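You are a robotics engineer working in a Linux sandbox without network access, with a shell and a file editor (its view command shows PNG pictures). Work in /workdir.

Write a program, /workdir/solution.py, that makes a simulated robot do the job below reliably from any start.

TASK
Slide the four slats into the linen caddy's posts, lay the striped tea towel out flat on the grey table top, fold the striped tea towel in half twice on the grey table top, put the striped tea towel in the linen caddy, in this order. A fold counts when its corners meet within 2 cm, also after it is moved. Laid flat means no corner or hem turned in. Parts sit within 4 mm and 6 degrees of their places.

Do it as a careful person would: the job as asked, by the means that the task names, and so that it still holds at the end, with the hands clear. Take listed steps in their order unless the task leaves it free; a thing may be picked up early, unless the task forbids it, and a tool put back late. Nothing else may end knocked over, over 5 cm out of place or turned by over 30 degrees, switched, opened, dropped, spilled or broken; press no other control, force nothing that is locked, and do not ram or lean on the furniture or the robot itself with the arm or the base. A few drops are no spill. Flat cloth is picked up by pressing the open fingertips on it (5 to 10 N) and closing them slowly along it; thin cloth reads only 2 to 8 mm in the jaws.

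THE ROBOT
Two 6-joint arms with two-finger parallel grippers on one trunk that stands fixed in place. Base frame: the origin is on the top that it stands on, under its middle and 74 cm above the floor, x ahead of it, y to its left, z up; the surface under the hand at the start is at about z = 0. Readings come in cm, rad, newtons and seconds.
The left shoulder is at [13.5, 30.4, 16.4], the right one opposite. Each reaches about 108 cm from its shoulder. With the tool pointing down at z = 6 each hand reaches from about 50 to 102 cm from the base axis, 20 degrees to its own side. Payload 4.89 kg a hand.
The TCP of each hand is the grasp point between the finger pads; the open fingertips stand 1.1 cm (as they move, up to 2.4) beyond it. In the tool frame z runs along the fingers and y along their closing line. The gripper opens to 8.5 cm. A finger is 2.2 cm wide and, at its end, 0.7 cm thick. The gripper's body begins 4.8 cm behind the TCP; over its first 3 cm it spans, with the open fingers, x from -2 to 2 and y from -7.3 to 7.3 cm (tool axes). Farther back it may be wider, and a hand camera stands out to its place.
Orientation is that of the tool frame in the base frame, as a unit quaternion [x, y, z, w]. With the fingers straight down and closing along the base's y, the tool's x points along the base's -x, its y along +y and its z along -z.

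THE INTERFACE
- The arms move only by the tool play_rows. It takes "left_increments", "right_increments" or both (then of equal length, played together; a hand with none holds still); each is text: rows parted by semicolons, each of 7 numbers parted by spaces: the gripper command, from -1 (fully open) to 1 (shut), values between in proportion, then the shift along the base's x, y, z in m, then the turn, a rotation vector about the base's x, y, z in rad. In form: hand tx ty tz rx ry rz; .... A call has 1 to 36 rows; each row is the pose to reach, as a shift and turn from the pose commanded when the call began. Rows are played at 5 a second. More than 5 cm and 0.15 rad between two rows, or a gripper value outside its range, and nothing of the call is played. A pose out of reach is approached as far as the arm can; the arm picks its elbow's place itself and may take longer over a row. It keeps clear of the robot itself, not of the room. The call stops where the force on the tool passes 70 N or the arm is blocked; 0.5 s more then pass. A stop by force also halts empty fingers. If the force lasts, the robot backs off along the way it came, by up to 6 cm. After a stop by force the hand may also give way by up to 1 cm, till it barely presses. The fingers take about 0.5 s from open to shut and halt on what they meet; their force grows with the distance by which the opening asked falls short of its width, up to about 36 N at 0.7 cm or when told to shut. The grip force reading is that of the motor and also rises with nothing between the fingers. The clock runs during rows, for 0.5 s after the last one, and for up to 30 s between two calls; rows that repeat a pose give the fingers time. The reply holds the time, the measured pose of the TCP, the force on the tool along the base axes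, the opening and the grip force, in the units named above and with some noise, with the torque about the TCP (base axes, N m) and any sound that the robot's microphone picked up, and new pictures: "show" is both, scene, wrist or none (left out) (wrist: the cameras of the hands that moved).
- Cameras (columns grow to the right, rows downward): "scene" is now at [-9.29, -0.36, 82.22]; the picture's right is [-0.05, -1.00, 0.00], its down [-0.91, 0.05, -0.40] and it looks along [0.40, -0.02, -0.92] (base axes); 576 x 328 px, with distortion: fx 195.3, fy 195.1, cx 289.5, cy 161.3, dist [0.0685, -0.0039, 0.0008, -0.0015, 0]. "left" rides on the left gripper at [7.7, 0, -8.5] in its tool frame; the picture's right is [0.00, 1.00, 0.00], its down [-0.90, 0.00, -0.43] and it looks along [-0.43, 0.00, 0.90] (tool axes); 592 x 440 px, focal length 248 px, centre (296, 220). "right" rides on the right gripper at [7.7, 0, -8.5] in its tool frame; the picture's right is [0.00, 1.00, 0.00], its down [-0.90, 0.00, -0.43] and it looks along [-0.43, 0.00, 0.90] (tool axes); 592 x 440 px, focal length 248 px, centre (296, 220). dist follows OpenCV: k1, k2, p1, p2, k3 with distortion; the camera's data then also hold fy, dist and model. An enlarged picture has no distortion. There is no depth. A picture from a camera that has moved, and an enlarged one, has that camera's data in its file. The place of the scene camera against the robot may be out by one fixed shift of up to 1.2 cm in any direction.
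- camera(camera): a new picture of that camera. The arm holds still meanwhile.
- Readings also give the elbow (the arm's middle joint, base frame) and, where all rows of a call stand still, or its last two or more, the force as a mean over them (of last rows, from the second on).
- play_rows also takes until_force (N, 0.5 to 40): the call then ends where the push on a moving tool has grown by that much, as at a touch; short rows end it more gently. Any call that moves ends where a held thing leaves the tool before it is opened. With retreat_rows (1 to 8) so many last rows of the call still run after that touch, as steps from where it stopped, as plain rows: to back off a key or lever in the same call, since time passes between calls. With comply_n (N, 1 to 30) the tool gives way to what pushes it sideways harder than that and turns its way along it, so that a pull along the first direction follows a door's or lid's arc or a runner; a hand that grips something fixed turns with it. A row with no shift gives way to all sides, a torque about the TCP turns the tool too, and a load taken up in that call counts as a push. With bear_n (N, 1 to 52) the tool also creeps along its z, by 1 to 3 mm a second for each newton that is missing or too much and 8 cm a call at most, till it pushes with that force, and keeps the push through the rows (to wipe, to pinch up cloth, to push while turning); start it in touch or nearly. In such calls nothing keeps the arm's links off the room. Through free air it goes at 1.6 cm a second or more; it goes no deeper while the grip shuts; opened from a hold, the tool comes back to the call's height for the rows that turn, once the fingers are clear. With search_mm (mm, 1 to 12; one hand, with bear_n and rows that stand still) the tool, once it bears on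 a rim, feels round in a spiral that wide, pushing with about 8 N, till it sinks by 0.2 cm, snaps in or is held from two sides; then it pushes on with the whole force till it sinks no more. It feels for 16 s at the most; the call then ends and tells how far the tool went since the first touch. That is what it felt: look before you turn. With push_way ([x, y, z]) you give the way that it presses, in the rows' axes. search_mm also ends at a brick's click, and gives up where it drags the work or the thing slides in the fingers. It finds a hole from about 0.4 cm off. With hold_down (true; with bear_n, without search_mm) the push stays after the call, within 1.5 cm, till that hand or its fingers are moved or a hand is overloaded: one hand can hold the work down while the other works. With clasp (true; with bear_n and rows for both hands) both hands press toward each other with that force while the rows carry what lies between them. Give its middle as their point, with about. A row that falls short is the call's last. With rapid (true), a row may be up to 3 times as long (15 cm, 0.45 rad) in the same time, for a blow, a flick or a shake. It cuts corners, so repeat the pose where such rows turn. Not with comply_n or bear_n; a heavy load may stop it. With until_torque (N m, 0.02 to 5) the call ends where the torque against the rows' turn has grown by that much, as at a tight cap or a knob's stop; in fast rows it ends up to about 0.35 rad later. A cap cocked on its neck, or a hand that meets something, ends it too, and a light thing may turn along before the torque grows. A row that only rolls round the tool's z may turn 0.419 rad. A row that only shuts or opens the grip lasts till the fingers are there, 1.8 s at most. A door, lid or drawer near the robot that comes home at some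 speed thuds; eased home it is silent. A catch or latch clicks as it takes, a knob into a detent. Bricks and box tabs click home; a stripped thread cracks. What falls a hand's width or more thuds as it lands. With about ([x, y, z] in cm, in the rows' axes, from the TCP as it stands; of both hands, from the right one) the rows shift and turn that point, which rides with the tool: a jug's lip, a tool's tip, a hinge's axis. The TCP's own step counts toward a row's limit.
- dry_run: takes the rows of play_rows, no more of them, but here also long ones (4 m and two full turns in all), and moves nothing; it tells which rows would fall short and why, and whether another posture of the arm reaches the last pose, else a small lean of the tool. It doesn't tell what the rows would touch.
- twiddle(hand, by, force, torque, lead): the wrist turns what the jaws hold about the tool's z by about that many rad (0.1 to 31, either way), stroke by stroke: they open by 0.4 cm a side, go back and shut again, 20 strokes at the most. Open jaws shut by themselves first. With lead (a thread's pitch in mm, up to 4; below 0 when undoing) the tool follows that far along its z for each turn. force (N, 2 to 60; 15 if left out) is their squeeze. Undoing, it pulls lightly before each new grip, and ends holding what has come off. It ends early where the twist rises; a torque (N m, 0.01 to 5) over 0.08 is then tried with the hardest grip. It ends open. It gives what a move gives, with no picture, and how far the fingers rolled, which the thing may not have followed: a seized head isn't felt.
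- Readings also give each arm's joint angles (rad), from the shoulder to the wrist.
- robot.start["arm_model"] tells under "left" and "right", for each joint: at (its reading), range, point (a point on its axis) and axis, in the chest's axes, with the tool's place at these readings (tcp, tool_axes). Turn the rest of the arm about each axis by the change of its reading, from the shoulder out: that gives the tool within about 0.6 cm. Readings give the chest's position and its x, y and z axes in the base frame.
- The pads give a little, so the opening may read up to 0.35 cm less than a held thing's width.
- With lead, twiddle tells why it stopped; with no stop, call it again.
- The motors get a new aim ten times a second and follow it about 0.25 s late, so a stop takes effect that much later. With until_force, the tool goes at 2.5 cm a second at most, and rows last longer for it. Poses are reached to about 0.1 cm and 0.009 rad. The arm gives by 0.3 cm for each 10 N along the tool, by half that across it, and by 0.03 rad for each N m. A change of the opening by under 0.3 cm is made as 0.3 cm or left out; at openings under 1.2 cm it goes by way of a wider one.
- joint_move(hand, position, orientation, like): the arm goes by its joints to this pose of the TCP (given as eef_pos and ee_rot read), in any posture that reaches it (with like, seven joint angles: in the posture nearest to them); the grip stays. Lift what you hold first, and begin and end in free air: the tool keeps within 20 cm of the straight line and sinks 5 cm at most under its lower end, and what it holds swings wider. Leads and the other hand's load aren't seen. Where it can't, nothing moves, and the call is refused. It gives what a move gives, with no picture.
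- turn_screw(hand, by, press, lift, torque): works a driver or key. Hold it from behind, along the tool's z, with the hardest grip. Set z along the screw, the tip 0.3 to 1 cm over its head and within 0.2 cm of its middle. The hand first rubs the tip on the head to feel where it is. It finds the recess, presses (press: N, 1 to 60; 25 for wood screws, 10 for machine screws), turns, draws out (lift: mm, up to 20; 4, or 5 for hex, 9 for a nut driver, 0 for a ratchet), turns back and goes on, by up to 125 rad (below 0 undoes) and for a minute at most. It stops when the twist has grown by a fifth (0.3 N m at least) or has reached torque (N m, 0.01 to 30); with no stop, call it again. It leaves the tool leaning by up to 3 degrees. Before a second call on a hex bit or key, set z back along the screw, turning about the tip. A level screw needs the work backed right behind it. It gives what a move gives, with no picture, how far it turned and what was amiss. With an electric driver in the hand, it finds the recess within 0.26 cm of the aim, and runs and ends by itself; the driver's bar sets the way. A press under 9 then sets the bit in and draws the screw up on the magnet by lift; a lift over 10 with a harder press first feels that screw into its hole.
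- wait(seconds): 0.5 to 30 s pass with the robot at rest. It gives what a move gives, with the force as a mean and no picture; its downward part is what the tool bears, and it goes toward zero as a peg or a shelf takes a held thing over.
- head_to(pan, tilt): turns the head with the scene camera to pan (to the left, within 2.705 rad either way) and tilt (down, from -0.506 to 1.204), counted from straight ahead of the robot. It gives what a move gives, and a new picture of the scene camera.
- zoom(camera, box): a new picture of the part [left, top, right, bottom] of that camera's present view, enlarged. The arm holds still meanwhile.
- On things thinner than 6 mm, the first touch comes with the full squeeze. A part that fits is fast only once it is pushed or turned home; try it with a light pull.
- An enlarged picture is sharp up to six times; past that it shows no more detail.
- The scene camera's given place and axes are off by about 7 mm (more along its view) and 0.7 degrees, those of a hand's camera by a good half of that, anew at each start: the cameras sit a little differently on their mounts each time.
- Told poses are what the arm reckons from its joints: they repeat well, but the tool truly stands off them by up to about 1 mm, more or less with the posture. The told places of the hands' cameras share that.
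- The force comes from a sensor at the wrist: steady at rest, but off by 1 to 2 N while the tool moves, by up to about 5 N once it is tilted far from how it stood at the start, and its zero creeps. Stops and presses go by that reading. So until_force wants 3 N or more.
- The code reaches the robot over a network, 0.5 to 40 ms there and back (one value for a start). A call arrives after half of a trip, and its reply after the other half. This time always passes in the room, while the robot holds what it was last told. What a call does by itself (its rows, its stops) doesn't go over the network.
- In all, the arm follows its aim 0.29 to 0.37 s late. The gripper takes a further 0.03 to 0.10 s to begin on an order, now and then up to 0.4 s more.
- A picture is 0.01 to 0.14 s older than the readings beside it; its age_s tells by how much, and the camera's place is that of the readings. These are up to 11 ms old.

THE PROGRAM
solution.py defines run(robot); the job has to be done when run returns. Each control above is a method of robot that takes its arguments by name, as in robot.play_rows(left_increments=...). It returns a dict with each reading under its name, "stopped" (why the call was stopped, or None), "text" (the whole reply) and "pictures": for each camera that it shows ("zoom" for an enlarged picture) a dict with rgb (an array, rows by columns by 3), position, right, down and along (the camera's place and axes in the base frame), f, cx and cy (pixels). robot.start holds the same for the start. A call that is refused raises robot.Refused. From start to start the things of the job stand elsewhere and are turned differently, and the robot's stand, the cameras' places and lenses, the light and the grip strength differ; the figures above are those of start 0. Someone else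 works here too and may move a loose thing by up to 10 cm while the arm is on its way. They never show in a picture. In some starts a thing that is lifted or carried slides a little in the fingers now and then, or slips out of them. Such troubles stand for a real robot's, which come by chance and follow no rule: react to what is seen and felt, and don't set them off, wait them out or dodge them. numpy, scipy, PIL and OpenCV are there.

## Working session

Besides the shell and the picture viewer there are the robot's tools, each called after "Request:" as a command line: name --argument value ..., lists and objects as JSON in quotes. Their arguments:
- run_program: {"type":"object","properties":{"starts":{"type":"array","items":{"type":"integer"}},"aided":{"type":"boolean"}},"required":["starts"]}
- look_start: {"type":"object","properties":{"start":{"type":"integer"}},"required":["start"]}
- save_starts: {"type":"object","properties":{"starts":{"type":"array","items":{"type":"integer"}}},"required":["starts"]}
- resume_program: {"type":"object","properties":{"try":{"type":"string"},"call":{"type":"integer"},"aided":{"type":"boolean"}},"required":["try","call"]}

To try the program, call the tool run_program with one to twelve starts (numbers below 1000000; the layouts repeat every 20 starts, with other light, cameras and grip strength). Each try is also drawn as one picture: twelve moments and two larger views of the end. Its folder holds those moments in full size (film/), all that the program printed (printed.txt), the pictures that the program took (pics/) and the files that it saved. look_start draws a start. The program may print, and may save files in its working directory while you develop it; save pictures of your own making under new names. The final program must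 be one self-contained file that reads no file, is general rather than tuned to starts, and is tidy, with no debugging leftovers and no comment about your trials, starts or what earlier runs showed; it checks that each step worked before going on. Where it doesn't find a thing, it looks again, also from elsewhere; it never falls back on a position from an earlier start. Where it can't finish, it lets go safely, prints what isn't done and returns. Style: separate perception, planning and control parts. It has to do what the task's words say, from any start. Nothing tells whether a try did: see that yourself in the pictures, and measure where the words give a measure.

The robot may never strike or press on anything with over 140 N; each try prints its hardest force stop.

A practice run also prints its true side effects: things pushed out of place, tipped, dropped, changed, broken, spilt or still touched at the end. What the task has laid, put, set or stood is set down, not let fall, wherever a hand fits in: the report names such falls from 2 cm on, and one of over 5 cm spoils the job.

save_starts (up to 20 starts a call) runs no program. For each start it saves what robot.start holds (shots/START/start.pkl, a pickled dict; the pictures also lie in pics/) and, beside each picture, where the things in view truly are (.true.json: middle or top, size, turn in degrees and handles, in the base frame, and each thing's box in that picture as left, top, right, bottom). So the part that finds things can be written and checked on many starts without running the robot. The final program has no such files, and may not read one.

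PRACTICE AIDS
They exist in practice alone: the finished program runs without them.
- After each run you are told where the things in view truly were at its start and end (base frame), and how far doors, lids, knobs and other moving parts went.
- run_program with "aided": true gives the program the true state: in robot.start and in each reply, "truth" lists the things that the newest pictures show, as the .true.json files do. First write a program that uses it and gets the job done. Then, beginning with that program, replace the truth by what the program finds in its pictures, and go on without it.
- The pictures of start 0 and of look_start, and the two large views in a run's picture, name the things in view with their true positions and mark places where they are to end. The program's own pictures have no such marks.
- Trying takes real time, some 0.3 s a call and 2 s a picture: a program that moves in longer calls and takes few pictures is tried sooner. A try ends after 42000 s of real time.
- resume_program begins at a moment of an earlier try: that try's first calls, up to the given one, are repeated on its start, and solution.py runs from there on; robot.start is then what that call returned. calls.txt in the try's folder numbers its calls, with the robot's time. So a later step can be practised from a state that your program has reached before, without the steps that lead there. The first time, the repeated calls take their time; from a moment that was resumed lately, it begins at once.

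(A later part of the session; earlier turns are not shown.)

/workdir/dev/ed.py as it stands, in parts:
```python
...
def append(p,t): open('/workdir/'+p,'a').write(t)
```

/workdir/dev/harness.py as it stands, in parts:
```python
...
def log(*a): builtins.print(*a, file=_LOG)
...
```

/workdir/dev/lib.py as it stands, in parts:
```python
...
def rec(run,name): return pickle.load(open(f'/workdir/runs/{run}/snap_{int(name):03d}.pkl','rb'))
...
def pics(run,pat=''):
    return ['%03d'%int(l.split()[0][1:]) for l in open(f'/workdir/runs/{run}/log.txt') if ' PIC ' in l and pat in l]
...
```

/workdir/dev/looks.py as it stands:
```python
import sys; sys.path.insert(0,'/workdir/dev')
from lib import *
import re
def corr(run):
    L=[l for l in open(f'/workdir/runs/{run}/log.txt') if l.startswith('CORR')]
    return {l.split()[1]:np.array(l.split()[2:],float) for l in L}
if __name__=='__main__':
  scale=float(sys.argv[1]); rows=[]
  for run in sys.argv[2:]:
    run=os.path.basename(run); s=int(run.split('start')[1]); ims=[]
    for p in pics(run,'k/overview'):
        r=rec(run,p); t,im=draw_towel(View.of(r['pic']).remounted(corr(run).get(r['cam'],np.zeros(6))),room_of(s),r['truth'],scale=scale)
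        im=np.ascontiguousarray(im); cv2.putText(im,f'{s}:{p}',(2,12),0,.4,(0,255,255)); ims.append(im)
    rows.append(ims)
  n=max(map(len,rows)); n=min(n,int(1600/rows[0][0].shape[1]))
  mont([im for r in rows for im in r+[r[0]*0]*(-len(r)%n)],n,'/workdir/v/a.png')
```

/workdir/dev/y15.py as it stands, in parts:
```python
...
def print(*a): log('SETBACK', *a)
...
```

Request:
run_program --starts '[221,226,227,228,229,230,231,232,233,234,235,236]' --aided true

```text
start 221: the program ran to its end; ended at 405 s after 277 calls; force stops 0; side effects: none; picture: runs/092_start221/film.png
truly, at the start (base frame, cm): linen caddy middle [46.4, 8.1, 3.2], turned 91.0 degrees; long green slat middle [46.7, 23.8, 3.3], turned -177.0 degrees; short green slat middle [46.6, 27.2, 3.3], turned -177.0 degrees; short green slat middle [46.4, 30.5, 3.3], turned -177.0 degrees; long green slat middle [46.2, 33.9, 3.3], turned -177.0 degrees; striped tea towel middle [44.3, -27.4, 2.1], its own corners [[32.4, -29.8, 0.1], [35.9, -20.3, 0.1], [41.0, -20.1, 0.1], [53.1, -34.0, 0.1]], 21% lying open; grey table top top [27.0, -11.0, 0.0], turned 90.0 degrees; linen caddy top [46.4, 8.1, 0.8], turned 91.0 degrees; slat rack middle [46.5, 28.9, 1.1], turned 93.0 degrees
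truly, at the end (base frame, cm): linen caddy middle [46.4, 8.1, 3.2], turned 91.0 degrees; long green slat middle [46.4, 19.1, 3.3], turned -179.0 degrees; short green slat middle [32.5, 7.9, 3.3], turned 91.0 degrees; short green slat middle [60.4, 8.3, 3.3], turned -89.0 degrees; long green slat middle [46.8, -2.9, 3.3], turned -179.0 degrees; striped tea towel middle [44.3, -27.4, 2.1], its own corners [[32.4, -29.8, 0.1], [35.9, -20.3, 0.1], [41.0, -20.1, 0.1], [53.1, -34.0, 0.1]], 21% lying open; grey table top top [27.0, -11.0, 0.0], turned 90.0 degrees; linen caddy top [46.4, 8.1, 0.8], turned 91.0 degrees; slat rack middle [46.5, 28.9, 1.1], turned 93.0 degrees

start 226: the program ran to its end; ended at 280 s after 202 calls; force stops 0; side effects: none; picture: runs/092_start226/film.png
truly, at the start (base frame, cm): linen caddy middle [45.5, 7.5, 3.2], turned 90.0 degrees; long green slat middle [44.4, 23.2, 3.3], turned -176.0 degrees; short green slat middle [44.2, 26.6, 3.3], turned -176.0 degrees; short green slat middle [44.0, 30.0, 3.3], turned -176.0 degrees; long green slat middle [43.8, 33.4, 3.3], turned -176.0 degrees; striped tea towel middle [44.3, -27.4, 2.1], its own corners [[32.4, -29.8, 0.1], [35.9, -20.3, 0.1], [41.0, -20.1, 0.1], [53.1, -34.0, 0.1]], 21% lying open; grey table top top [27.0, -11.0, 0.0], turned 90.0 degrees; linen caddy top [45.5, 7.5, 0.8], turned 90.0 degrees; slat rack middle [44.1, 28.3, 1.1], turned 94.0 degrees
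truly, at the end (base frame, cm): linen caddy middle [45.5, 7.5, 3.2], turned 90.0 degrees; long green slat middle [45.4, -3.5, 3.3], turned -180.0 degrees; short green slat middle [59.4, 7.5, 3.3], turned -90.0 degrees; short green slat middle [31.5, 7.5, 3.3], turned -90.0 degrees; long green slat middle [45.5, 18.5, 3.3], turned -180.0 degrees; striped tea towel middle [44.3, -27.4, 2.1], its own corners [[32.4, -29.8, 0.1], [35.9, -20.3, 0.1], [41.0, -20.1, 0.1], [53.1, -34.0, 0.1]], 21% lying open; grey table top top [27.0, -11.0, 0.0], turned 90.0 degrees; linen caddy top [45.5, 7.5, 0.8], turned 90.0 degrees; slat rack middle [44.1, 28.4, 1.1], turned 94.0 degrees

start 227: the program ran to its end; ended at 2701 s after 2250 calls; force stops 0; side effects: none; picture: runs/092_start227/film.png
truly, at the start (base frame, cm): linen caddy middle [40.5, 7.5, 3.2], turned 90.0 degrees; long green slat middle [42.6, 23.0, 3.3], turned -178.0 degrees; short green slat middle [42.5, 26.4, 3.3], turned -178.0 degrees; short green slat middle [42.4, 29.8, 3.3], turned -178.0 degrees; long green slat middle [42.3, 33.2, 3.3], turned -178.0 degrees; striped tea towel middle [39.3, -27.4, 2.1], its own corners [[27.4, -29.8, 0.1], [30.9, -20.3, 0.1], [36.0, -20.1, 0.1], [48.1, -34.0, 0.1]], 21% lying open; grey table top top [22.0, -11.0, 0.0], turned 90.0 degrees; linen caddy top [40.5, 7.5, 0.8], turned 90.0 degrees; slat rack middle [42.4, 28.1, 1.1], turned 92.0 degrees
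truly, at the end (base frame, cm): linen caddy middle [40.6, 7.4, 3.2], turned 90.0 degrees; long green slat middle [40.6, -3.5, 3.3], turned 180.0 degrees; short green slat middle [41.0, 7.3, 3.3], turned -148.0 degrees; short green slat middle [40.4, 7.6, 3.3], turned -148.0 degrees; long green slat middle [42.3, 32.2, 3.3], turned -178.0 degrees; striped tea towel middle [39.3, -27.4, 2.1], its own corners [[27.4, -29.8, 0.1], [30.9, -20.3, 0.1], [36.0, -20.1, 0.1], [48.1, -34.0, 0.1]], 21% lying open; grey table top top [22.0, -11.0, 0.0], turned 90.0 degrees; linen caddy top [40.6, 7.4, 0.8], turned 90.0 degrees; slat rack middle [42.6, 27.1, 1.1], turned 92.0 degrees
FAILED a slat won't go into its posts

start 228: the program ran to its end; ended at 398 s after 286 calls; force stops 0; side effects: none; picture: runs/092_start228/film.png
truly, at the start (base frame, cm): linen caddy middle [48.4, 7.9, 3.2], turned 92.0 degrees; long green slat middle [44.3, 23.7, 3.3], turned -179.0 degrees; short green slat middle [44.3, 27.1, 3.3], turned -179.0 degrees; short green slat middle [44.2, 30.5, 3.3], turned -179.0 degrees; long green slat middle [44.2, 33.9, 3.3], turned -179.0 degrees; striped tea towel middle [44.3, -27.4, 2.1], its own corners [[32.4, -29.8, 0.1], [35.9, -20.3, 0.1], [41.0, -20.1, 0.1], [53.1, -34.0, 0.1]], 21% lying open; grey table top top [27.0, -11.0, 0.0], turned 90.0 degrees; linen caddy top [48.4, 7.9, 0.8], turned 92.0 degrees; slat rack middle [44.2, 28.8, 1.1], turned 91.0 degrees
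truly, at the end (base frame, cm): linen caddy middle [44.0, 10.4, 3.2], turned 93.0 degrees; long green slat middle [43.4, 21.4, 3.3], turned -177.0 degrees; short green slat middle [30.0, 9.7, 3.3], turned 93.0 degrees; short green slat middle [57.9, 11.2, 3.3], turned -88.0 degrees; long green slat middle [44.7, -0.5, 3.3], turned -177.0 degrees; striped tea towel middle [44.3, -27.4, 2.1], its own corners [[32.4, -29.8, 0.1], [35.9, -20.3, 0.1], [41.0, -20.1, 0.1], [53.1, -34.0, 0.1]], 21% lying open; grey table top top [27.0, -11.0, 0.0], turned 90.0 degrees; linen caddy top [44.0, 10.4, 0.8], turned 93.0 degrees; slat rack middle [44.3, 29.3, 1.1], turned 89.0 degrees

start 229: the program ran to its end; ended at 292 s after 211 calls; force stops 0; side effects: none; picture: runs/092_start229/film.png
truly, at the start (base frame, cm): linen caddy middle [40.5, 7.5, 3.2], turned 90.0 degrees; long green slat middle [38.7, 22.7, 3.3], turned -179.0 degrees; short green slat middle [38.7, 26.1, 3.3], turned -179.0 degrees; short green slat middle [38.6, 29.5, 3.3], turned -179.0 degrees; long green slat middle [38.6, 32.9, 3.3], turned -179.0 degrees; striped tea towel middle [39.3, -27.4, 2.1], its own corners [[27.4, -29.8, 0.1], [30.9, -20.3, 0.1], [36.0, -20.1, 0.1], [48.1, -34.0, 0.1]], 21% lying open; grey table top top [22.0, -11.0, 0.0], turned 90.0 degrees; linen caddy top [40.5, 7.5, 0.8], turned 90.0 degrees; slat rack middle [38.7, 27.8, 1.1], turned 91.0 degrees
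truly, at the end (base frame, cm): linen caddy middle [40.5, 7.5, 3.2], turned 90.0 degrees; long green slat middle [40.5, -3.5, 3.3], turned 180.0 degrees; short green slat middle [54.4, 7.5, 3.3], turned -90.0 degrees; short green slat middle [26.5, 7.4, 3.3], turned -90.0 degrees; long green slat middle [40.5, 18.4, 3.3], turned -180.0 degrees; striped tea towel middle [39.3, -27.4, 2.1], its own corners [[27.4, -29.8, 0.1], [30.9, -20.3, 0.1], [36.0, -20.1, 0.1], [48.1, -34.0, 0.1]], 21% lying open; grey table top top [22.0, -11.0, 0.0], turned 90.0 degrees; linen caddy top [40.5, 7.5, 0.8], turned 90.0 degrees; slat rack middle [38.7, 27.8, 1.1], turned 91.0 degrees

start 230: the program ran to its end; ended at 352 s after 244 calls; force stops 0; side effects: none; picture: runs/092_start230/film.png
truly, at the start (base frame, cm): linen caddy middle [45.5, 7.5, 3.2], turned 90.0 degrees; long green slat middle [42.0, 23.6, 3.3], turned 176.0 degrees; short green slat middle [42.3, 27.0, 3.3], turned 176.0 degrees; short green slat middle [42.5, 30.4, 3.3], turned 176.0 degrees; long green slat middle [42.8, 33.8, 3.3], turned 176.0 degrees; striped tea towel middle [44.3, -27.4, 2.1], its own corners [[32.4, -29.8, 0.1], [35.9, -20.3, 0.1], [41.0, -20.1, 0.1], [53.1, -34.0, 0.1]], 21% lying open; grey table top top [27.0, -11.0, 0.0], turned 90.0 degrees; linen caddy top [45.5, 7.5, 0.8], turned 90.0 degrees; slat rack middle [42.4, 28.7, 1.1], turned 86.0 degrees
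truly, at the end (base frame, cm): linen caddy middle [45.5, 7.5, 3.2], turned 90.0 degrees; long green slat middle [45.5, -3.5, 3.3], turned 180.0 degrees; short green slat middle [59.5, 7.5, 3.3], turned 90.0 degrees; short green slat middle [31.5, 7.5, 3.3], turned 90.0 degrees; long green slat middle [45.5, 18.4, 3.3], turned 180.0 degrees; striped tea towel middle [44.3, -27.4, 2.1], its own corners [[32.4, -29.8, 0.1], [35.9, -20.3, 0.1], [41.0, -20.1, 0.1], [53.1, -34.0, 0.1]], 21% lying open; grey table top top [27.0, -11.0, 0.0], turned 90.0 degrees; linen caddy top [45.5, 7.5, 0.8], turned 90.0 degrees; slat rack middle [42.4, 28.7, 1.1], turned 86.0 degrees

start 231: the program ran to its end; ended at 298 s after 210 calls; force stops 0; side effects: none; picture: runs/092_start231/film.png
truly, at the start (base frame, cm): linen caddy middle [45.5, 7.5, 3.2], turned 90.0 degrees; long green slat middle [42.7, 23.5, 3.3], turned -174.0 degrees; short green slat middle [42.3, 26.9, 3.3], turned -174.0 degrees; short green slat middle [41.9, 30.3, 3.3], turned -174.0 degrees; long green slat middle [41.6, 33.7, 3.3], turned -174.0 degrees; striped tea towel middle [44.3, -27.4, 2.1], its own corners [[32.4, -29.8, 0.1], [35.9, -20.3, 0.1], [41.0, -20.1, 0.1], [53.1, -34.0, 0.1]], 21% lying open; grey table top top [27.0, -11.0, 0.0], turned 90.0 degrees; linen caddy top [45.5, 7.5, 0.8], turned 90.0 degrees; slat rack middle [42.1, 28.6, 1.1], turned 96.0 degrees
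truly, at the end (base frame, cm): linen caddy middle [45.5, 7.4, 3.2], turned 90.0 degrees; long green slat middle [45.4, -3.5, 3.3], turned -180.0 degrees; short green slat middle [59.4, 7.4, 3.3], turned -90.0 degrees; short green slat middle [31.5, 7.4, 3.3], turned -90.0 degrees; long green slat middle [45.5, 18.4, 3.3], turned 180.0 degrees; striped tea towel middle [44.3, -27.4, 2.1], its own corners [[32.4, -29.8, 0.1], [35.9, -20.3, 0.1], [41.0, -20.1, 0.1], [53.1, -34.0, 0.1]], 21% lying open; grey table top top [27.0, -11.0, 0.0], turned 90.0 degrees; linen caddy top [45.5, 7.4, 0.8], turned 90.0 degrees; slat rack middle [42.1, 28.5, 1.1], turned 96.0 degrees

start 232: the program ran to its end; ended at 429 s after 333 calls; force stops 0; side effects: none; picture: runs/092_start232/film.png
truly, at the start (base frame, cm): linen caddy middle [50.5, 7.5, 3.2], turned 90.0 degrees; long green slat middle [52.8, 23.3, 3.3], turned 177.0 degrees; short green slat middle [52.9, 26.7, 3.3], turned 177.0 degrees; short green slat middle [53.1, 30.1, 3.3], turned 177.0 degrees; long green slat middle [53.3, 33.5, 3.3], turned 177.0 degrees; striped tea towel middle [49.3, -27.4, 2.1], its own corners [[37.4, -29.8, 0.1], [40.9, -20.3, 0.1], [46.0, -20.1, 0.1], [58.1, -34.0, 0.1]], 21% lying open; grey table top top [32.0, -11.0, 0.0], turned 90.0 degrees; linen caddy top [50.5, 7.5, 0.8], turned 90.0 degrees; slat rack middle [53.0, 28.4, 1.1], turned 87.0 degrees
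truly, at the end (base frame, cm): linen caddy middle [50.2, 8.8, 3.2], turned 87.0 degrees; long green slat middle [50.7, 19.7, 3.3], turned 177.0 degrees; short green slat middle [36.3, 9.4, 3.3], turned 88.0 degrees; short green slat middle [64.2, 8.2, 3.3], turned 88.0 degrees; long green slat middle [49.7, -2.2, 3.3], turned 178.0 degrees; striped tea towel middle [49.3, -27.4, 2.1], its own corners [[37.4, -29.8, 0.1], [40.9, -20.3, 0.1], [46.0, -20.1, 0.1], [58.1, -34.0, 0.1]], 21% lying open; grey table top top [32.0, -11.0, 0.0], turned 90.0 degrees; linen caddy top [50.2, 8.8, 0.8], turned 87.0 degrees; slat rack middle [53.0, 28.3, 1.1], turned 87.0 degrees

start 233: the program ran to its end; ended at 308 s after 231 calls; force stops 0; side effects: none; picture: runs/092_start233/film.png
truly, at the start (base frame, cm): linen caddy middle [49.4, 6.6, 3.2], turned 89.0 degrees; long green slat middle [48.6, 23.6, 3.3], turned 171.0 degrees; short green slat middle [49.1, 27.0, 3.3], turned 171.0 degrees; short green slat middle [49.6, 30.4, 3.3], turned 171.0 degrees; long green slat middle [50.1, 33.7, 3.3], turned 171.0 degrees; striped tea towel middle [44.3, -27.4, 2.1], its own corners [[32.4, -29.8, 0.1], [35.9, -20.3, 0.1], [41.0, -20.1, 0.1], [53.1, -34.0, 0.1]], 21% lying open; grey table top top [27.0, -11.0, 0.0], turned 90.0 degrees; linen caddy top [49.4, 6.6, 0.8], turned 89.0 degrees; slat rack middle [49.4, 28.7, 1.1], turned 81.0 degrees
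truly, at the end (base frame, cm): linen caddy middle [49.5, 6.6, 3.2], turned 89.0 degrees; long green slat middle [49.4, -4.4, 3.3], turned 179.0 degrees; short green slat middle [63.5, 6.3, 3.3], turned 89.0 degrees; short green slat middle [35.6, 6.8, 3.3], turned 90.0 degrees; long green slat middle [49.8, 17.5, 3.3], turned 180.0 degrees; striped tea towel middle [44.3, -27.4, 2.1], its own corners [[32.4, -29.8, 0.1], [35.9, -20.3, 0.1], [41.0, -20.1, 0.1], [53.1, -34.0, 0.1]], 21% lying open; grey table top top [27.0, -11.0, 0.0], turned 90.0 degrees; linen caddy top [49.5, 6.6, 0.8], turned 89.0 degrees; slat rack middle [49.5, 29.4, 1.1], turned 81.0 degrees

start 234: the program ran to its end; ended at 341 s after 259 calls; force stops 0; side effects: none; picture: runs/092_start234/film.png
truly, at the start (base frame, cm): linen caddy middle [50.5, 7.5, 3.2], turned 90.0 degrees; long green slat middle [52.5, 23.0, 3.3], turned 176.0 degrees; short green slat middle [52.8, 26.4, 3.3], turned 176.0 degrees; short green slat middle [53.0, 29.8, 3.3], turned 176.0 degrees; long green slat middle [53.3, 33.2, 3.3], turned 176.0 degrees; striped tea towel middle [49.3, -27.4, 2.1], its own corners [[37.4, -29.8, 0.1], [40.9, -20.3, 0.1], [46.0, -20.1, 0.1], [58.1, -34.0, 0.1]], 21% lying open; grey table top top [32.0, -11.0, 0.0], turned 90.0 degrees; linen caddy top [50.5, 7.5, 0.8], turned 90.0 degrees; slat rack middle [52.9, 28.1, 1.1], turned 86.0 degrees
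truly, at the end (base frame, cm): linen caddy middle [50.5, 7.5, 3.2], turned 90.0 degrees; long green slat middle [50.6, -3.5, 3.3], turned 180.0 degrees; short green slat middle [64.5, 7.5, 3.3], turned 90.0 degrees; short green slat middle [36.6, 7.4, 3.3], turned 90.0 degrees; long green slat middle [50.5, 18.4, 3.3], turned -180.0 degrees; striped tea towel middle [49.3, -27.4, 2.1], its own corners [[37.4, -29.8, 0.1], [40.9, -20.3, 0.1], [46.0, -20.1, 0.1], [58.1, -34.0, 0.1]], 21% lying open; grey table top top [32.0, -11.0, 0.0], turned 90.0 degrees; linen caddy top [50.5, 7.5, 0.8], turned 90.0 degrees; slat rack middle [52.9, 28.2, 1.1], turned 86.0 degrees

start 235: the program ran to its end; ended at 237 s after 176 calls; force stops 0; side effects: none; picture: runs/092_start235/film.png
truly, at the start (base frame, cm): linen caddy middle [45.5, 7.5, 3.2], turned 90.0 degrees; long green slat middle [43.8, 22.6, 3.3], turned -179.0 degrees; short green slat middle [43.7, 26.0, 3.3], turned -179.0 degrees; short green slat middle [43.6, 29.4, 3.3], turned -179.0 degrees; long green slat middle [43.6, 32.8, 3.3], turned -179.0 degrees; striped tea towel middle [44.3, -27.4, 2.1], its own corners [[32.4, -29.8, 0.1], [35.9, -20.3, 0.1], [41.0, -20.1, 0.1], [53.1, -34.0, 0.1]], 21% lying open; grey table top top [27.0, -11.0, 0.0], turned 90.0 degrees; linen caddy top [45.5, 7.5, 0.8], turned 90.0 degrees; slat rack middle [43.7, 27.7, 1.1], turned 91.0 degrees
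truly, at the end (base frame, cm): linen caddy middle [45.5, 7.5, 3.2], turned 90.0 degrees; long green slat middle [45.6, -3.5, 3.3], turned 180.0 degrees; short green slat middle [59.4, 7.4, 3.3], turned -90.0 degrees; short green slat middle [31.5, 7.4, 3.3], turned -90.0 degrees; long green slat middle [45.5, 18.4, 3.3], turned -180.0 degrees; striped tea towel middle [44.3, -27.4, 2.1], its own corners [[32.4, -29.8, 0.1], [35.9, -20.3, 0.1], [41.0, -20.1, 0.1], [53.1, -34.0, 0.1]], 21% lying open; grey table top top [27.0, -11.0, 0.0], turned 90.0 degrees; linen caddy top [45.5, 7.5, 0.8], turned 90.0 degrees; slat rack middle [43.7, 27.9, 1.1], turned 91.0 degrees

start 236: the program ran to its end; ended at 635 s after 460 calls; force stops 0; side effects: none; picture: runs/092_start236/film.png
truly, at the start (base frame, cm): linen caddy middle [45.5, 7.5, 3.2], turned 90.0 degrees; long green slat middle [46.4, 24.2, 3.3], turned 180.0 degrees; short green slat middle [46.4, 27.6, 3.3], turned 180.0 degrees; short green slat middle [46.4, 31.0, 3.3], turned 180.0 degrees; long green slat middle [46.5, 34.4, 3.3], turned 180.0 degrees; striped tea towel middle [44.3, -27.4, 2.1], its own corners [[32.4, -29.8, 0.1], [35.9, -20.3, 0.1], [41.0, -20.1, 0.1], [53.1, -34.0, 0.1]], 21% lying open; grey table top top [27.0, -11.0, 0.0], turned 90.0 degrees; linen caddy top [45.5, 7.5, 0.8], turned 90.0 degrees; slat rack middle [46.4, 29.3, 1.1], turned 90.0 degrees
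truly, at the end (base frame, cm): linen caddy middle [45.6, 7.2, 3.2], turned 91.0 degrees; long green slat middle [45.5, -3.7, 3.3], turned -180.0 degrees; short green slat middle [59.5, 7.5, 3.3], turned -89.0 degrees; short green slat middle [31.6, 7.0, 3.3], turned 90.0 degrees; long green slat middle [45.5, 18.1, 3.3], turned -180.0 degrees; striped tea towel middle [44.3, -27.4, 2.1], its own corners [[32.4, -29.8, 0.1], [35.9, -20.3, 0.1], [41.0, -20.1, 0.1], [53.1, -34.0, 0.1]], 21% lying open; grey table top top [27.0, -11.0, 0.0], turned 90.0 degrees; linen caddy top [45.6, 7.2, 0.8], turned 91.0 degrees; slat rack middle [46.5, 29.9, 1.1], turned 89.0 degrees
```

```bash
cd /workdir; cat > dev/sl2.py <<'E'
import sys,re
for run in sys.argv[2:]:
    print('==',run); out=[]
    for l in open(f'/workdir/runs/{run}/log.txt'):
        l=l.rstrip()
        if l.startswith(('DROP','SETBACK')): out.append(l[:70].replace('SETBACK Setback: ','S:'))
        elif 'find_slats' in l: out.append('F'+re.sub(r'\s+',' ',l[14:]).replace('BP','')[:170])
        elif 'clearing_shift' in l: out.append('DRAW'+l[18:45])
        elif '> get_round False' in l: out.append('blocked')
        elif 'pick/grip' in l: out.append('grip%s op%s'%(l.split()[0],l.split(' op')[1].split()[0]))
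        elif 'stand_up/push' in l: out.append('standup')
        elif 'set_on_floor/push' in l: out.append('setfloor')
        elif 'slide_in/release/grip' in l: out.append('IN')
    print(' | '.join(out)[:int(sys.argv[1])])
E
python3 dev/sl2.py 3000 092_start227; python3 dev/sl2.py 1800 092_start228 092_start232;  python3 dev/sl2.py 3000 092_start236
```

```text
== 092_start227
F [([42.61 23.03 3.31] y-178.19)[0.2 0.2], ([42.29 33.24 3.32] y-178.21)[ 0. -0.1], ([42.53 26.43 3.34] y-178.24)[0.1 0.2]] (2.1s) | F [([42.4 29.83 3.34] y-178.19)[0.1 0.2]] (0.4s) | grip#46 op0.59 | IN | grip#69 op0.59 | DROP 1 2 | S:dropped | F [([42.48 28.46 3.03] y-178.11)[ 0.5 67.9]] (0.5s) | F [] (0.2s) | F [] (0.2s) | grip#104 op1.19 | setfloor | F [([40.55 7.39 3.47] y-148.87)[ 0.3 -6.9]] (1.7s) | F [] (1.0s) | F [([42.32 32.2 3.34] y-177.96)[0.1 0.9]] (0.6s) | F [] (0.1s) | F [] (0.2s) | grip#148 op1.16 | S:the slat doesn't enter the grooves | setfloor | F [([40.64 7.45 3.27] y-148.71)[-0.2 -7.8]] (0.4s) | F [] (0.1s) | F [] (0.1s) | F [] (0.2s) | grip#251 op1.16 | S:the slat doesn't enter the grooves | setfloor | F [([40.34 7.5 3.26] y-148.34)[0.2 2.6]] (0.4s) | F [] (0.1s) | F [] (0.2s) | F [] (0.3s) | grip#351 op1.16 | S:the slat doesn't enter the grooves | setfloor | F [([40.76 7.45 3.44] y-149.12)[0.7 7.5]] (0.4s) | F [] (0.1s) | F [] (0.2s) | F [] (0.2s) | grip#454 op1.16 | S:the slat doesn't enter the grooves | setfloor | F [([40.56 7.39 3.42] y-148.47)[0.3 7.2]] (0.4s) | F [] (0.1s) | F [] (0.2s) | F [] (0.2s) | grip#557 op1.16 | S:the slat doesn't enter the grooves | setfloor | F [([40.63 7.48 3.46] y-148.46)[-0.3 -7.1]] (0.4s) | F [] (0.1s) | F [] (0.2s) | F [] (0.2s) | grip#660 op1.16 | S:the slat doesn't enter the grooves | setfloor | F [([40.56 7.38 3.45] y-148.49)[-0.1 -7.2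]] (0.6s) | F [] (0.3s) | F [] (0.2s) | F [] (0.2s) | grip#763 op1.16 | S:the slat doesn't enter the grooves | setfloor | F [([40.56 7.41 3.54] y-148.87)[-0.9 -7. ]] (0.5s) | F [] (0.1s) | F [] (0.2s) | F [] (0.2s) | grip#866 op1.16 | S:the slat doesn't enter the grooves | setfloor | F [([40.56 7.38 3.41] y-148.84)[0.6 7.5]] (0.7s) | F [] (0.3s) | F [] (0.2s) | F [] (0.2s) | grip#966 op1.16 | S:the slat doesn't enter the grooves | setfloor | F [([40.57 7.65 3.9 ] y-148.49)[ 0.1 -5.1]] (0.5s) | F [] (0.1s) | F [] (0.2s) | F [] (0.4s) | grip#1066 op1.16 | S:the slat doesn't enter the grooves | setfloor | F [([40.6 7.35 3.37] y-148.23)[0.5 7.4]] (0.4s) | F [] (0.1s) | F [] (0.2s) | F [] (0.2s) | grip#1169 op1.16 | S:the slat doesn't enter the grooves | setfloor | F [([40.7 7.44 3.37] y-148.76)[0.6 7.4]] (0.4s) | F [] (0.1s) | F [] (0.2s) | F [] (0.2s) | grip#1272 op1.16 | S:the slat doesn't enter the grooves | setfloor | F [([40.66 7.6 3.6 ] y-148.88)[-1.2 -6.7]] (0.4s) | F [] (0.1s) | F [] (0.2s) | F [] (0.2s) | grip#1375 op1.16 | S:the slat doesn't enter the grooves | setfloor | F [([40.66 7.43 3.42] y-148.85)[-0.8 -7. ]] (0.4s) | F [] (0.1s) | F [] (0.2s) | F [] (0.2s) | grip#1476 op1.16 | S:the slat doesn't enter the grooves | setfloor | F [([40.46 7.25 3.42] y-148.67)[0.3 7.2]] (0.4s) | F [] (0.1s) | F [] (0.2s) | F [] (0.2s) | grip#1579 op1.16 | S:the slat doesn't enter the grooves | setfloor | F [([40.48 7.58 3.85] y-148.49)[-0. -5.1]] (0.4s) | F [] (0.1s) | F [] (0.2s) | F [] (0.2s) | grip#1682 op1.19 | S:the slat doesn't enter the grooves | setfloo
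== 092_start228
F [([44.22 23.7 3.29] y-179.42)[0.1 0.1], ([44.13 33.92 3.35] y-179.43)[-0. -0.3], ([44.19 27.12 3.33] y-179.43)[ 0.1 -0.1]] (2.2s) | F [([44.18 30.54 3.35] y-179.49)[ 0.1 -0.6]] (0.4s) | grip#46 op0.61 | S:stopped in row 3 (left hand): the held thing left the | F [([44.11 23.72 3.34] y-179.60)[ 0.1 -0.3]] (0.3s) | grip#68 op0.61 | IN | grip#91 op0.61 | DROP 1 8 | S:dropped | F [([41.2 21.67 3.04] y-179.62)[ 0.1 -72.8]] (0.6s) | DRAW [-8.0, 0.0, 0.0] (0.0s) | F [([33.57 21.87 1.57] y178.60)[ 0.4 55.5]] (0.7s) | blocked | DRAW [-8.0, 0.0, 0.0] (0.0s) | F [([33.66 22.82 2.56] y179.87)[ 0.2 -0.6], ([41.35 34.39 3.51] y179.20)[ 0.3 -0.7]] (0.7s) | grip#159 op0.61 | IN | F [([44.29 34.42 3.25] y179.08)[ 0.6 -0.7]] (0.8s) | grip#191 op0.61 | DROP 2 3 | S:dropped | F [([45.05 26.97 2.53] y178.08)[ 0.1 88.9]] (0.9s) | grip#214 op4.99 | grip#215 op4.99 | standup | setfloor | F [([43.87 10.65 3.27] y-145.89)[ 0.2 -0.7]] (0.4s) | grip#245 op0.61 | IN | grip#268 op0.61 | IN
== 092_start232
F [([52.8 23.3 3.36] y176.82)[0. 0.1], ([53.17 30.06 3.38] y176.80)[0.1 0.6], ([53.36 33.49 3.38] y176.81)[ 0. -0.5], ([52.97 26.69 3.37] y176.82)[ 0.1 -0. ]] (1.9s) | grip#46 op0.61 | IN | grip#69 op0.61 | DROP 1 9 | S:dropped | F [([47.2 21.41 1.58] y-179.64)[ 0.1 54.6]] (0.6s) | DRAW [-8.0, 0.0, 0.0] (0.0s) | F [([47.29 21.52 2.11] y179.60)[ 0.1 -120.9]] (0.6s) | DRAW [0.02, 3.0, -0.0] (0.0s) | F [([47.43 22.36 2.57] y178.08)[-0. 23.]] (0.6s) | grip#134 op0.61 | S:the slat doesn't enter the grooves | setfloor | F [([56.22 15.88 4.67] y-147.72)[18.7 76.6]] (0.5s) | grip#215 op4.96 | grip#216 op4.96 | standup | setfloor | F [([50.2 8.8 3.29] y-150.93)[0.3 0.1]] (0.3s) | grip#246 op0.61 | IN | grip#269 op0.61 | DROP 2 3 | S:dropped | F [([54.39 28.99 4.15] y173.36)[-4.9 -0.1]] (0.4s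) | grip#292 op0.61 | IN | grip#315 op0.61 | IN
== 092_start236
F [([46.41 24.19 3.56] y179.51)[ 1.3 -0.5], ([46.39 34.45 3.35] y179.77)[ 0. -0.3], ([46.38 27.65 3.33] y179.79)[ 0.1 -0.6]] (2.1s) | F [([46.39 30.99 3.36] y179.83)[0.1 1. ]] (0.4s) | grip#46 op0.6 | S:stopped in row 12 (left hand): the held thing left th | F [([45.46 2.78 3.31] y-179.14)[0. 0.1]] (0.7s) | grip#69 op0.6 | IN | F [([45.22 -3.41 6.07] y-179.95)[-12.6 -0.4]] (0.5s) | grip#107 op0.6 | IN | grip#130 op0.6 | DROP 1 17 | S:dropped | F [([56.74 9.98 1.15] y110.15)[ 0.2 -91. ]] (0.5s) | grip#154 op4.99 | grip#155 op4.99 | S:stopped in row 12 (left hand): the held thing left th | F [([49.24 7.39 1.05] y144.29)[ -0.1 -90.2]] (0.5s) | grip#179 op4.99 | grip#180 op4.99 | standup | setfloor | F [([45.47 7.54 3.39] y-148.13)[-0. 0.]] (0.5s) | grip#210 op0.6 | S:stopped in row 3 (left hand): the held thing left the | F [([44.06 9.64 1.15] y-150.23)[ -0.1 -83.8]] (0.6s) | S:the slat has been moved | F [([44.14 9.54 1.09] y-150.23)[ -0.1 -91.8]] (0.4s) | grip#250 op4.99 | grip#251 op4.99 | standup | setfloor | F [([45.48 7.55 3.4 ] y-148.58)[0.2 0.2]] (0.5s) | grip#281 op0.6 | IN | grip#301 op0.6 | IN | grip#324 op0.6 | DROP 3 6 | S:dropped | F [([45.79 21.48 1.46] y179.99)[ 0.1 58.6]] (0.4s) | DRAW [-8.0, 0.0, 0.0] (0.0s) | F [([39.13 22.14 1.52] y178.91)[ 0.1 59. ]] (0.4s) | DRAW [-8.0, 0.0, 0.0] (0.0s) | F [([33.07 21.46 0.74] y179.96)[ 0.2 80.1]] (0.4s) | grip#387 op4.99 | grip#388 op4.99 | S:stopped in row 1 (left hand): the held thing left the | F [([33.04 21.37 0.74] y-179.58)[ 0.2 80.3]] (0.4s) | grip#409 op4.99 | grip#410 op4.99 | standup | setfloor | F [([45.62 7.33 3.4 ] y-147.88)[-0. 0.1]] (0.3s) | grip#439 op0.6 | IN
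```

```bash
cd /workdir/dev && cat > t68.py <<'E'
from looks import *
for run in sys.argv[1:]:
    last={}
    for p in pics(run):
        r=rec(run,p)
        for t in r['truth'] or []:
            if t['name'] in('linen caddy','slat rack') and 'centre' in t:
                c=np.array(t['centre'][:2]+[t['yaw']])
                if t['name'] in last and np.linalg.norm(c[:2]-last[t['name']][:2])>0.7: print(run,p,t['name'],last[t['name']],'->',c,r['who'][-30:])
                last[t['name']]=c
E
python3 t68.py 092_start228 092_start232 088_start220; cd ..; python3 dev/sl2.py 1100 092_start221 092_start226 092_start229 092_start230 092_start231 092_start233 092_start234 092_start235 | sed 's/F \[(\[[^|]*), (\[[^|]*|//g; s/ ([0-9.]*s)//g; s/grip#[0-9]* //g; s/ | F \[\]//g'
```

```text
092_start228 144 linen caddy [48.4  7.8 92. ] -> [44.  10.4 93. ] k_slats/measure/view_from/look
092_start232 119 linen caddy [50.5  7.7 90. ] -> [50.4  9.6 89. ] k_slats/measure/view_from/look
092_start232 138 linen caddy [50.4  9.6 89. ] -> [50.2  8.8 88. ] advance/slide_in/slide_in/look
088_start220 066 linen caddy [49.2 16.6 97. ] -> [49.3 15.5 97. ] k_slats/measure/view_from/look
== 092_start221
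F [([46.78 23.71 3.35] y-177.20)[0.2 0.1], ([46.29 33.9 3.37] y-177.22)[ 0. -0.3], ([46.67 27.12 3.35] y-177.18)[ 0.1 -0.5]] | F [([46.52 30.51 3.38] y-177.25)[ 0.2 -0.3]] | op0.61 | IN | op0.61 | DROP 1 17 | S:dropped | F [([40.51 12.84 4.2 ] y75.56)[-17.9 -85.5]] | op4.99 | op4.99 | standup | setfloor | F [([46.59 8.07 3.36] y-147.65)[0. 0.4]] | op0.61 | IN | op0.61 | IN | op0.61 | DROP 3 8 | S:dropped | F [([46.56 13.02 1.03] y-179.05)[ 0.2 91.4]] | blocked | DRAW [-0.09, -4.0, 0.0] | F [([46.62 8.2 1.14] y-166.62)[ 0.1 83.7]] | S:the slat has been moved | F [([46.62 8.29 1.07] y-166.63)[ 0.1 89. ]] | op4.99 | op4.99 | standup | setfloor | F [([46.54 7.99 3.36] y-147.44)[-0. 0.4]] | op0.61 | IN
== 092_start226
F [([44.36 23.23 3.42] y-176.43)[0. 0.], ([43.68 33.4 3.43] y-176.50)[-0. -0.2], ([44.16 26.63 3.45] y-176.38)[ 0.1 -0.4]] | F [([43.92 30.05 3.42] y-176.41)[ 0. -0.9]] | op0.59 | IN | op0.59 | IN | op0.59 | DROP 2 18 | S:dropped | F [([35.15 9.64 3.37] y81.16)[ 0. -0.2]] | op0.59 | IN | op0.59 | DROP 3 7 | S:dropped | F [([43.2 18.87 2.07] y163.63)[-0.7 68.8]] | op4.69 | setfloor | F [([45.43 7.59 3.38] y-148.47)[-0.1 0.2]] | op0.59 | IN
== 092_start229
F [([38.6 22.65 3.31] y-179.33)[ 0. -0.], ([38.49 32.86 3.35] y-179.41)[ 0.1 -0.4], ([38.58 26.05 3.36] y-179.35)[ 0.1 -0.2]] | F [([38.55 29.45 3.38] y-179.36)[ 0.1 -0. ]] | op0.61 | IN | op0.61 | DROP 1 1 | S:dropped | F [([38.52 26.13 3.3 ] y-179.52)[ 0.1 -1.6]] | op0.61 | IN | op0.61 | IN | op0.61 | DROP 3 1 | S:dropped | F [([36.77 30.47 2.47] y156.68)[ 0. -89.9]] | op4.99 | op4.99 | standup | setfloor | F [([40.42 7.48 3.28] y-148.63)[-0. -0.]] | op0.61 | IN
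== 092_start230
F [([42.81 33.71 3.22] y175.69)[-0. -0.7], ([42.34 26.9 3.32] y175.71)[0. 0.2], ([42.07 23.52 3.27] y175.81)[-0.1 -0.5]] | F [([42.58 30.33 3.34] y175.76)[-0.1 -0.3]] | op0.59 | DROP 0 10 | S:dropped | F [([44.74 0.97 1.07] y178.72)[-0.2 90.9]] | op4.99 | op4.99 | standup | setfloor | F [([47.49 8.52 3.34] y-148.40)[ 0. -0.6]] | op0.59 | IN | F [([43.52 -3.65 6.3 ] y179.99)[-13.6 0.1]] | op0.59 | IN | op0.59 | DROP 1 18 | S:dropped | F [([55.87 8.41 3.35] y94.47)[-0. 0.2]] | op0.59 | IN | op0.59 | IN | op0.59 | IN
== 092_start231
F [([42.67 23.47 3.29] y-173.99)[-0. -0.1], ([41.53 33.63 3.34] y-174.07)[-0. -0.2], ([42.32 26.86 3.34] y-173.96)[ 0.1 -0.1]] | F [([41.97 30.25 3.35] y-173.94)[0.1 0. ]] | op0.6 | DROP 0 1 | S:dropped | F [([42.7 23.5 3.34] y-173.90)[-0. -0.1]] | op0.6 | IN | op0.6 | IN | op0.6 | DROP 2 5 | S:dropped | F [([42.02 28.22 2.46] y171.99)[-0.3 89.5]] | op4.99 | op4.99 | standup | setfloor | F [([45.56 7.61 3.31] y-148.12)[ 0.1 -0.3]] | op0.6 | IN | op0.6 | IN
== 092_start233
F [([48.64 23.64 3.32] y171.27)[ 0. -0.], ([49.69 30.37 3.36] y171.25)[ 0.1 -0.3], ([50.2 33.73 3.36] y171.27)[ 0. -0.3], ([49.18 27. 3.35] y171.24)[0.1 0. ]] | op0.59 | DROP 0 1 | S:dropped | F [([48.62 23.67 3.34] y171.24)[ 0.1 -0.2]] | op0.59 | S:stopped in row 12 (left hand): the held thing left th | F [([49.37 2.57 3.28] y177.97)[-0. 0.2]] | op0.59 | IN | op0.59 | IN | op0.59 | IN | op0.59 | DROP 3 3 | S:dropped | F [([50.37 33.13 2.89] y171.29)[ 0.1 45. ]] | op0.59 | setfloor | F [([49.57 6.44 3.38] y-149.21)[0. 0.3]] | op0.59 | IN
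== 092_start234
F [([53.34 33.22 3.28] y175.64)[ 0.1 -0.1], ([52.84 26.4 3.34] y175.70)[0. 0.6], ([52.58 23.02 3.3 ] y175.72)[-0. -0.4]] | F [([53.1 29.85 3.33] y175.68)[ 0.1 -0.8]] | op0.59 | S:stopped in row 3 (left hand): the held thing left the | F [([52.66 23.03 3.36] y175.72)[ 0.1 -0.2]] | op0.59 | IN | op0.59 | DROP 1 3 | S:dropped | F [([53.42 25.43 4.16] y171.71)[-4.9 0.1]] | op0.59 | S:stopped in row 14 (left hand): the held thing left th | F [([57.8 15.67 3.34] y127.04)[ 0.1 -0.3]] | op0.59 | IN | op0.59 | IN | op0.59 | DROP 3 2 | S:dropped | F [([53.14 29.82 2.47] y177.03)[ -0.1 -89.2]] | op5.01 | op5.01 | standup | setfloor | F [([50.49 7.51 3.37] y-148.32)[0. 0.4]] | op0.59 | IN
== 092_start235
F [([43.55 32.77 3.3 ] y-178.60)[-0. 0.4], ([43.81 22.56 3.3 ] y-178.57)[0. 0.1], ([43.73 25.98 3.35] y-178.58)[ 0.1 -0.1]] | F [([43.64 29.45 3.33] y-178.66)[ 0.1 -1.7]] | op0.6 | IN | op0.6 | DROP 1 1 | S:dropped | F [([43.71 26.03 3.28] y-178.76)[ 0.2 -0.8]] | op0.6 | IN | op0.6 | DROP 2 1 | S:dropped | F [([43.49 29.61 3.3 ] y-178.58)[ 0.1 -1. ]] | op0.6 | IN | op0.6 | IN
```

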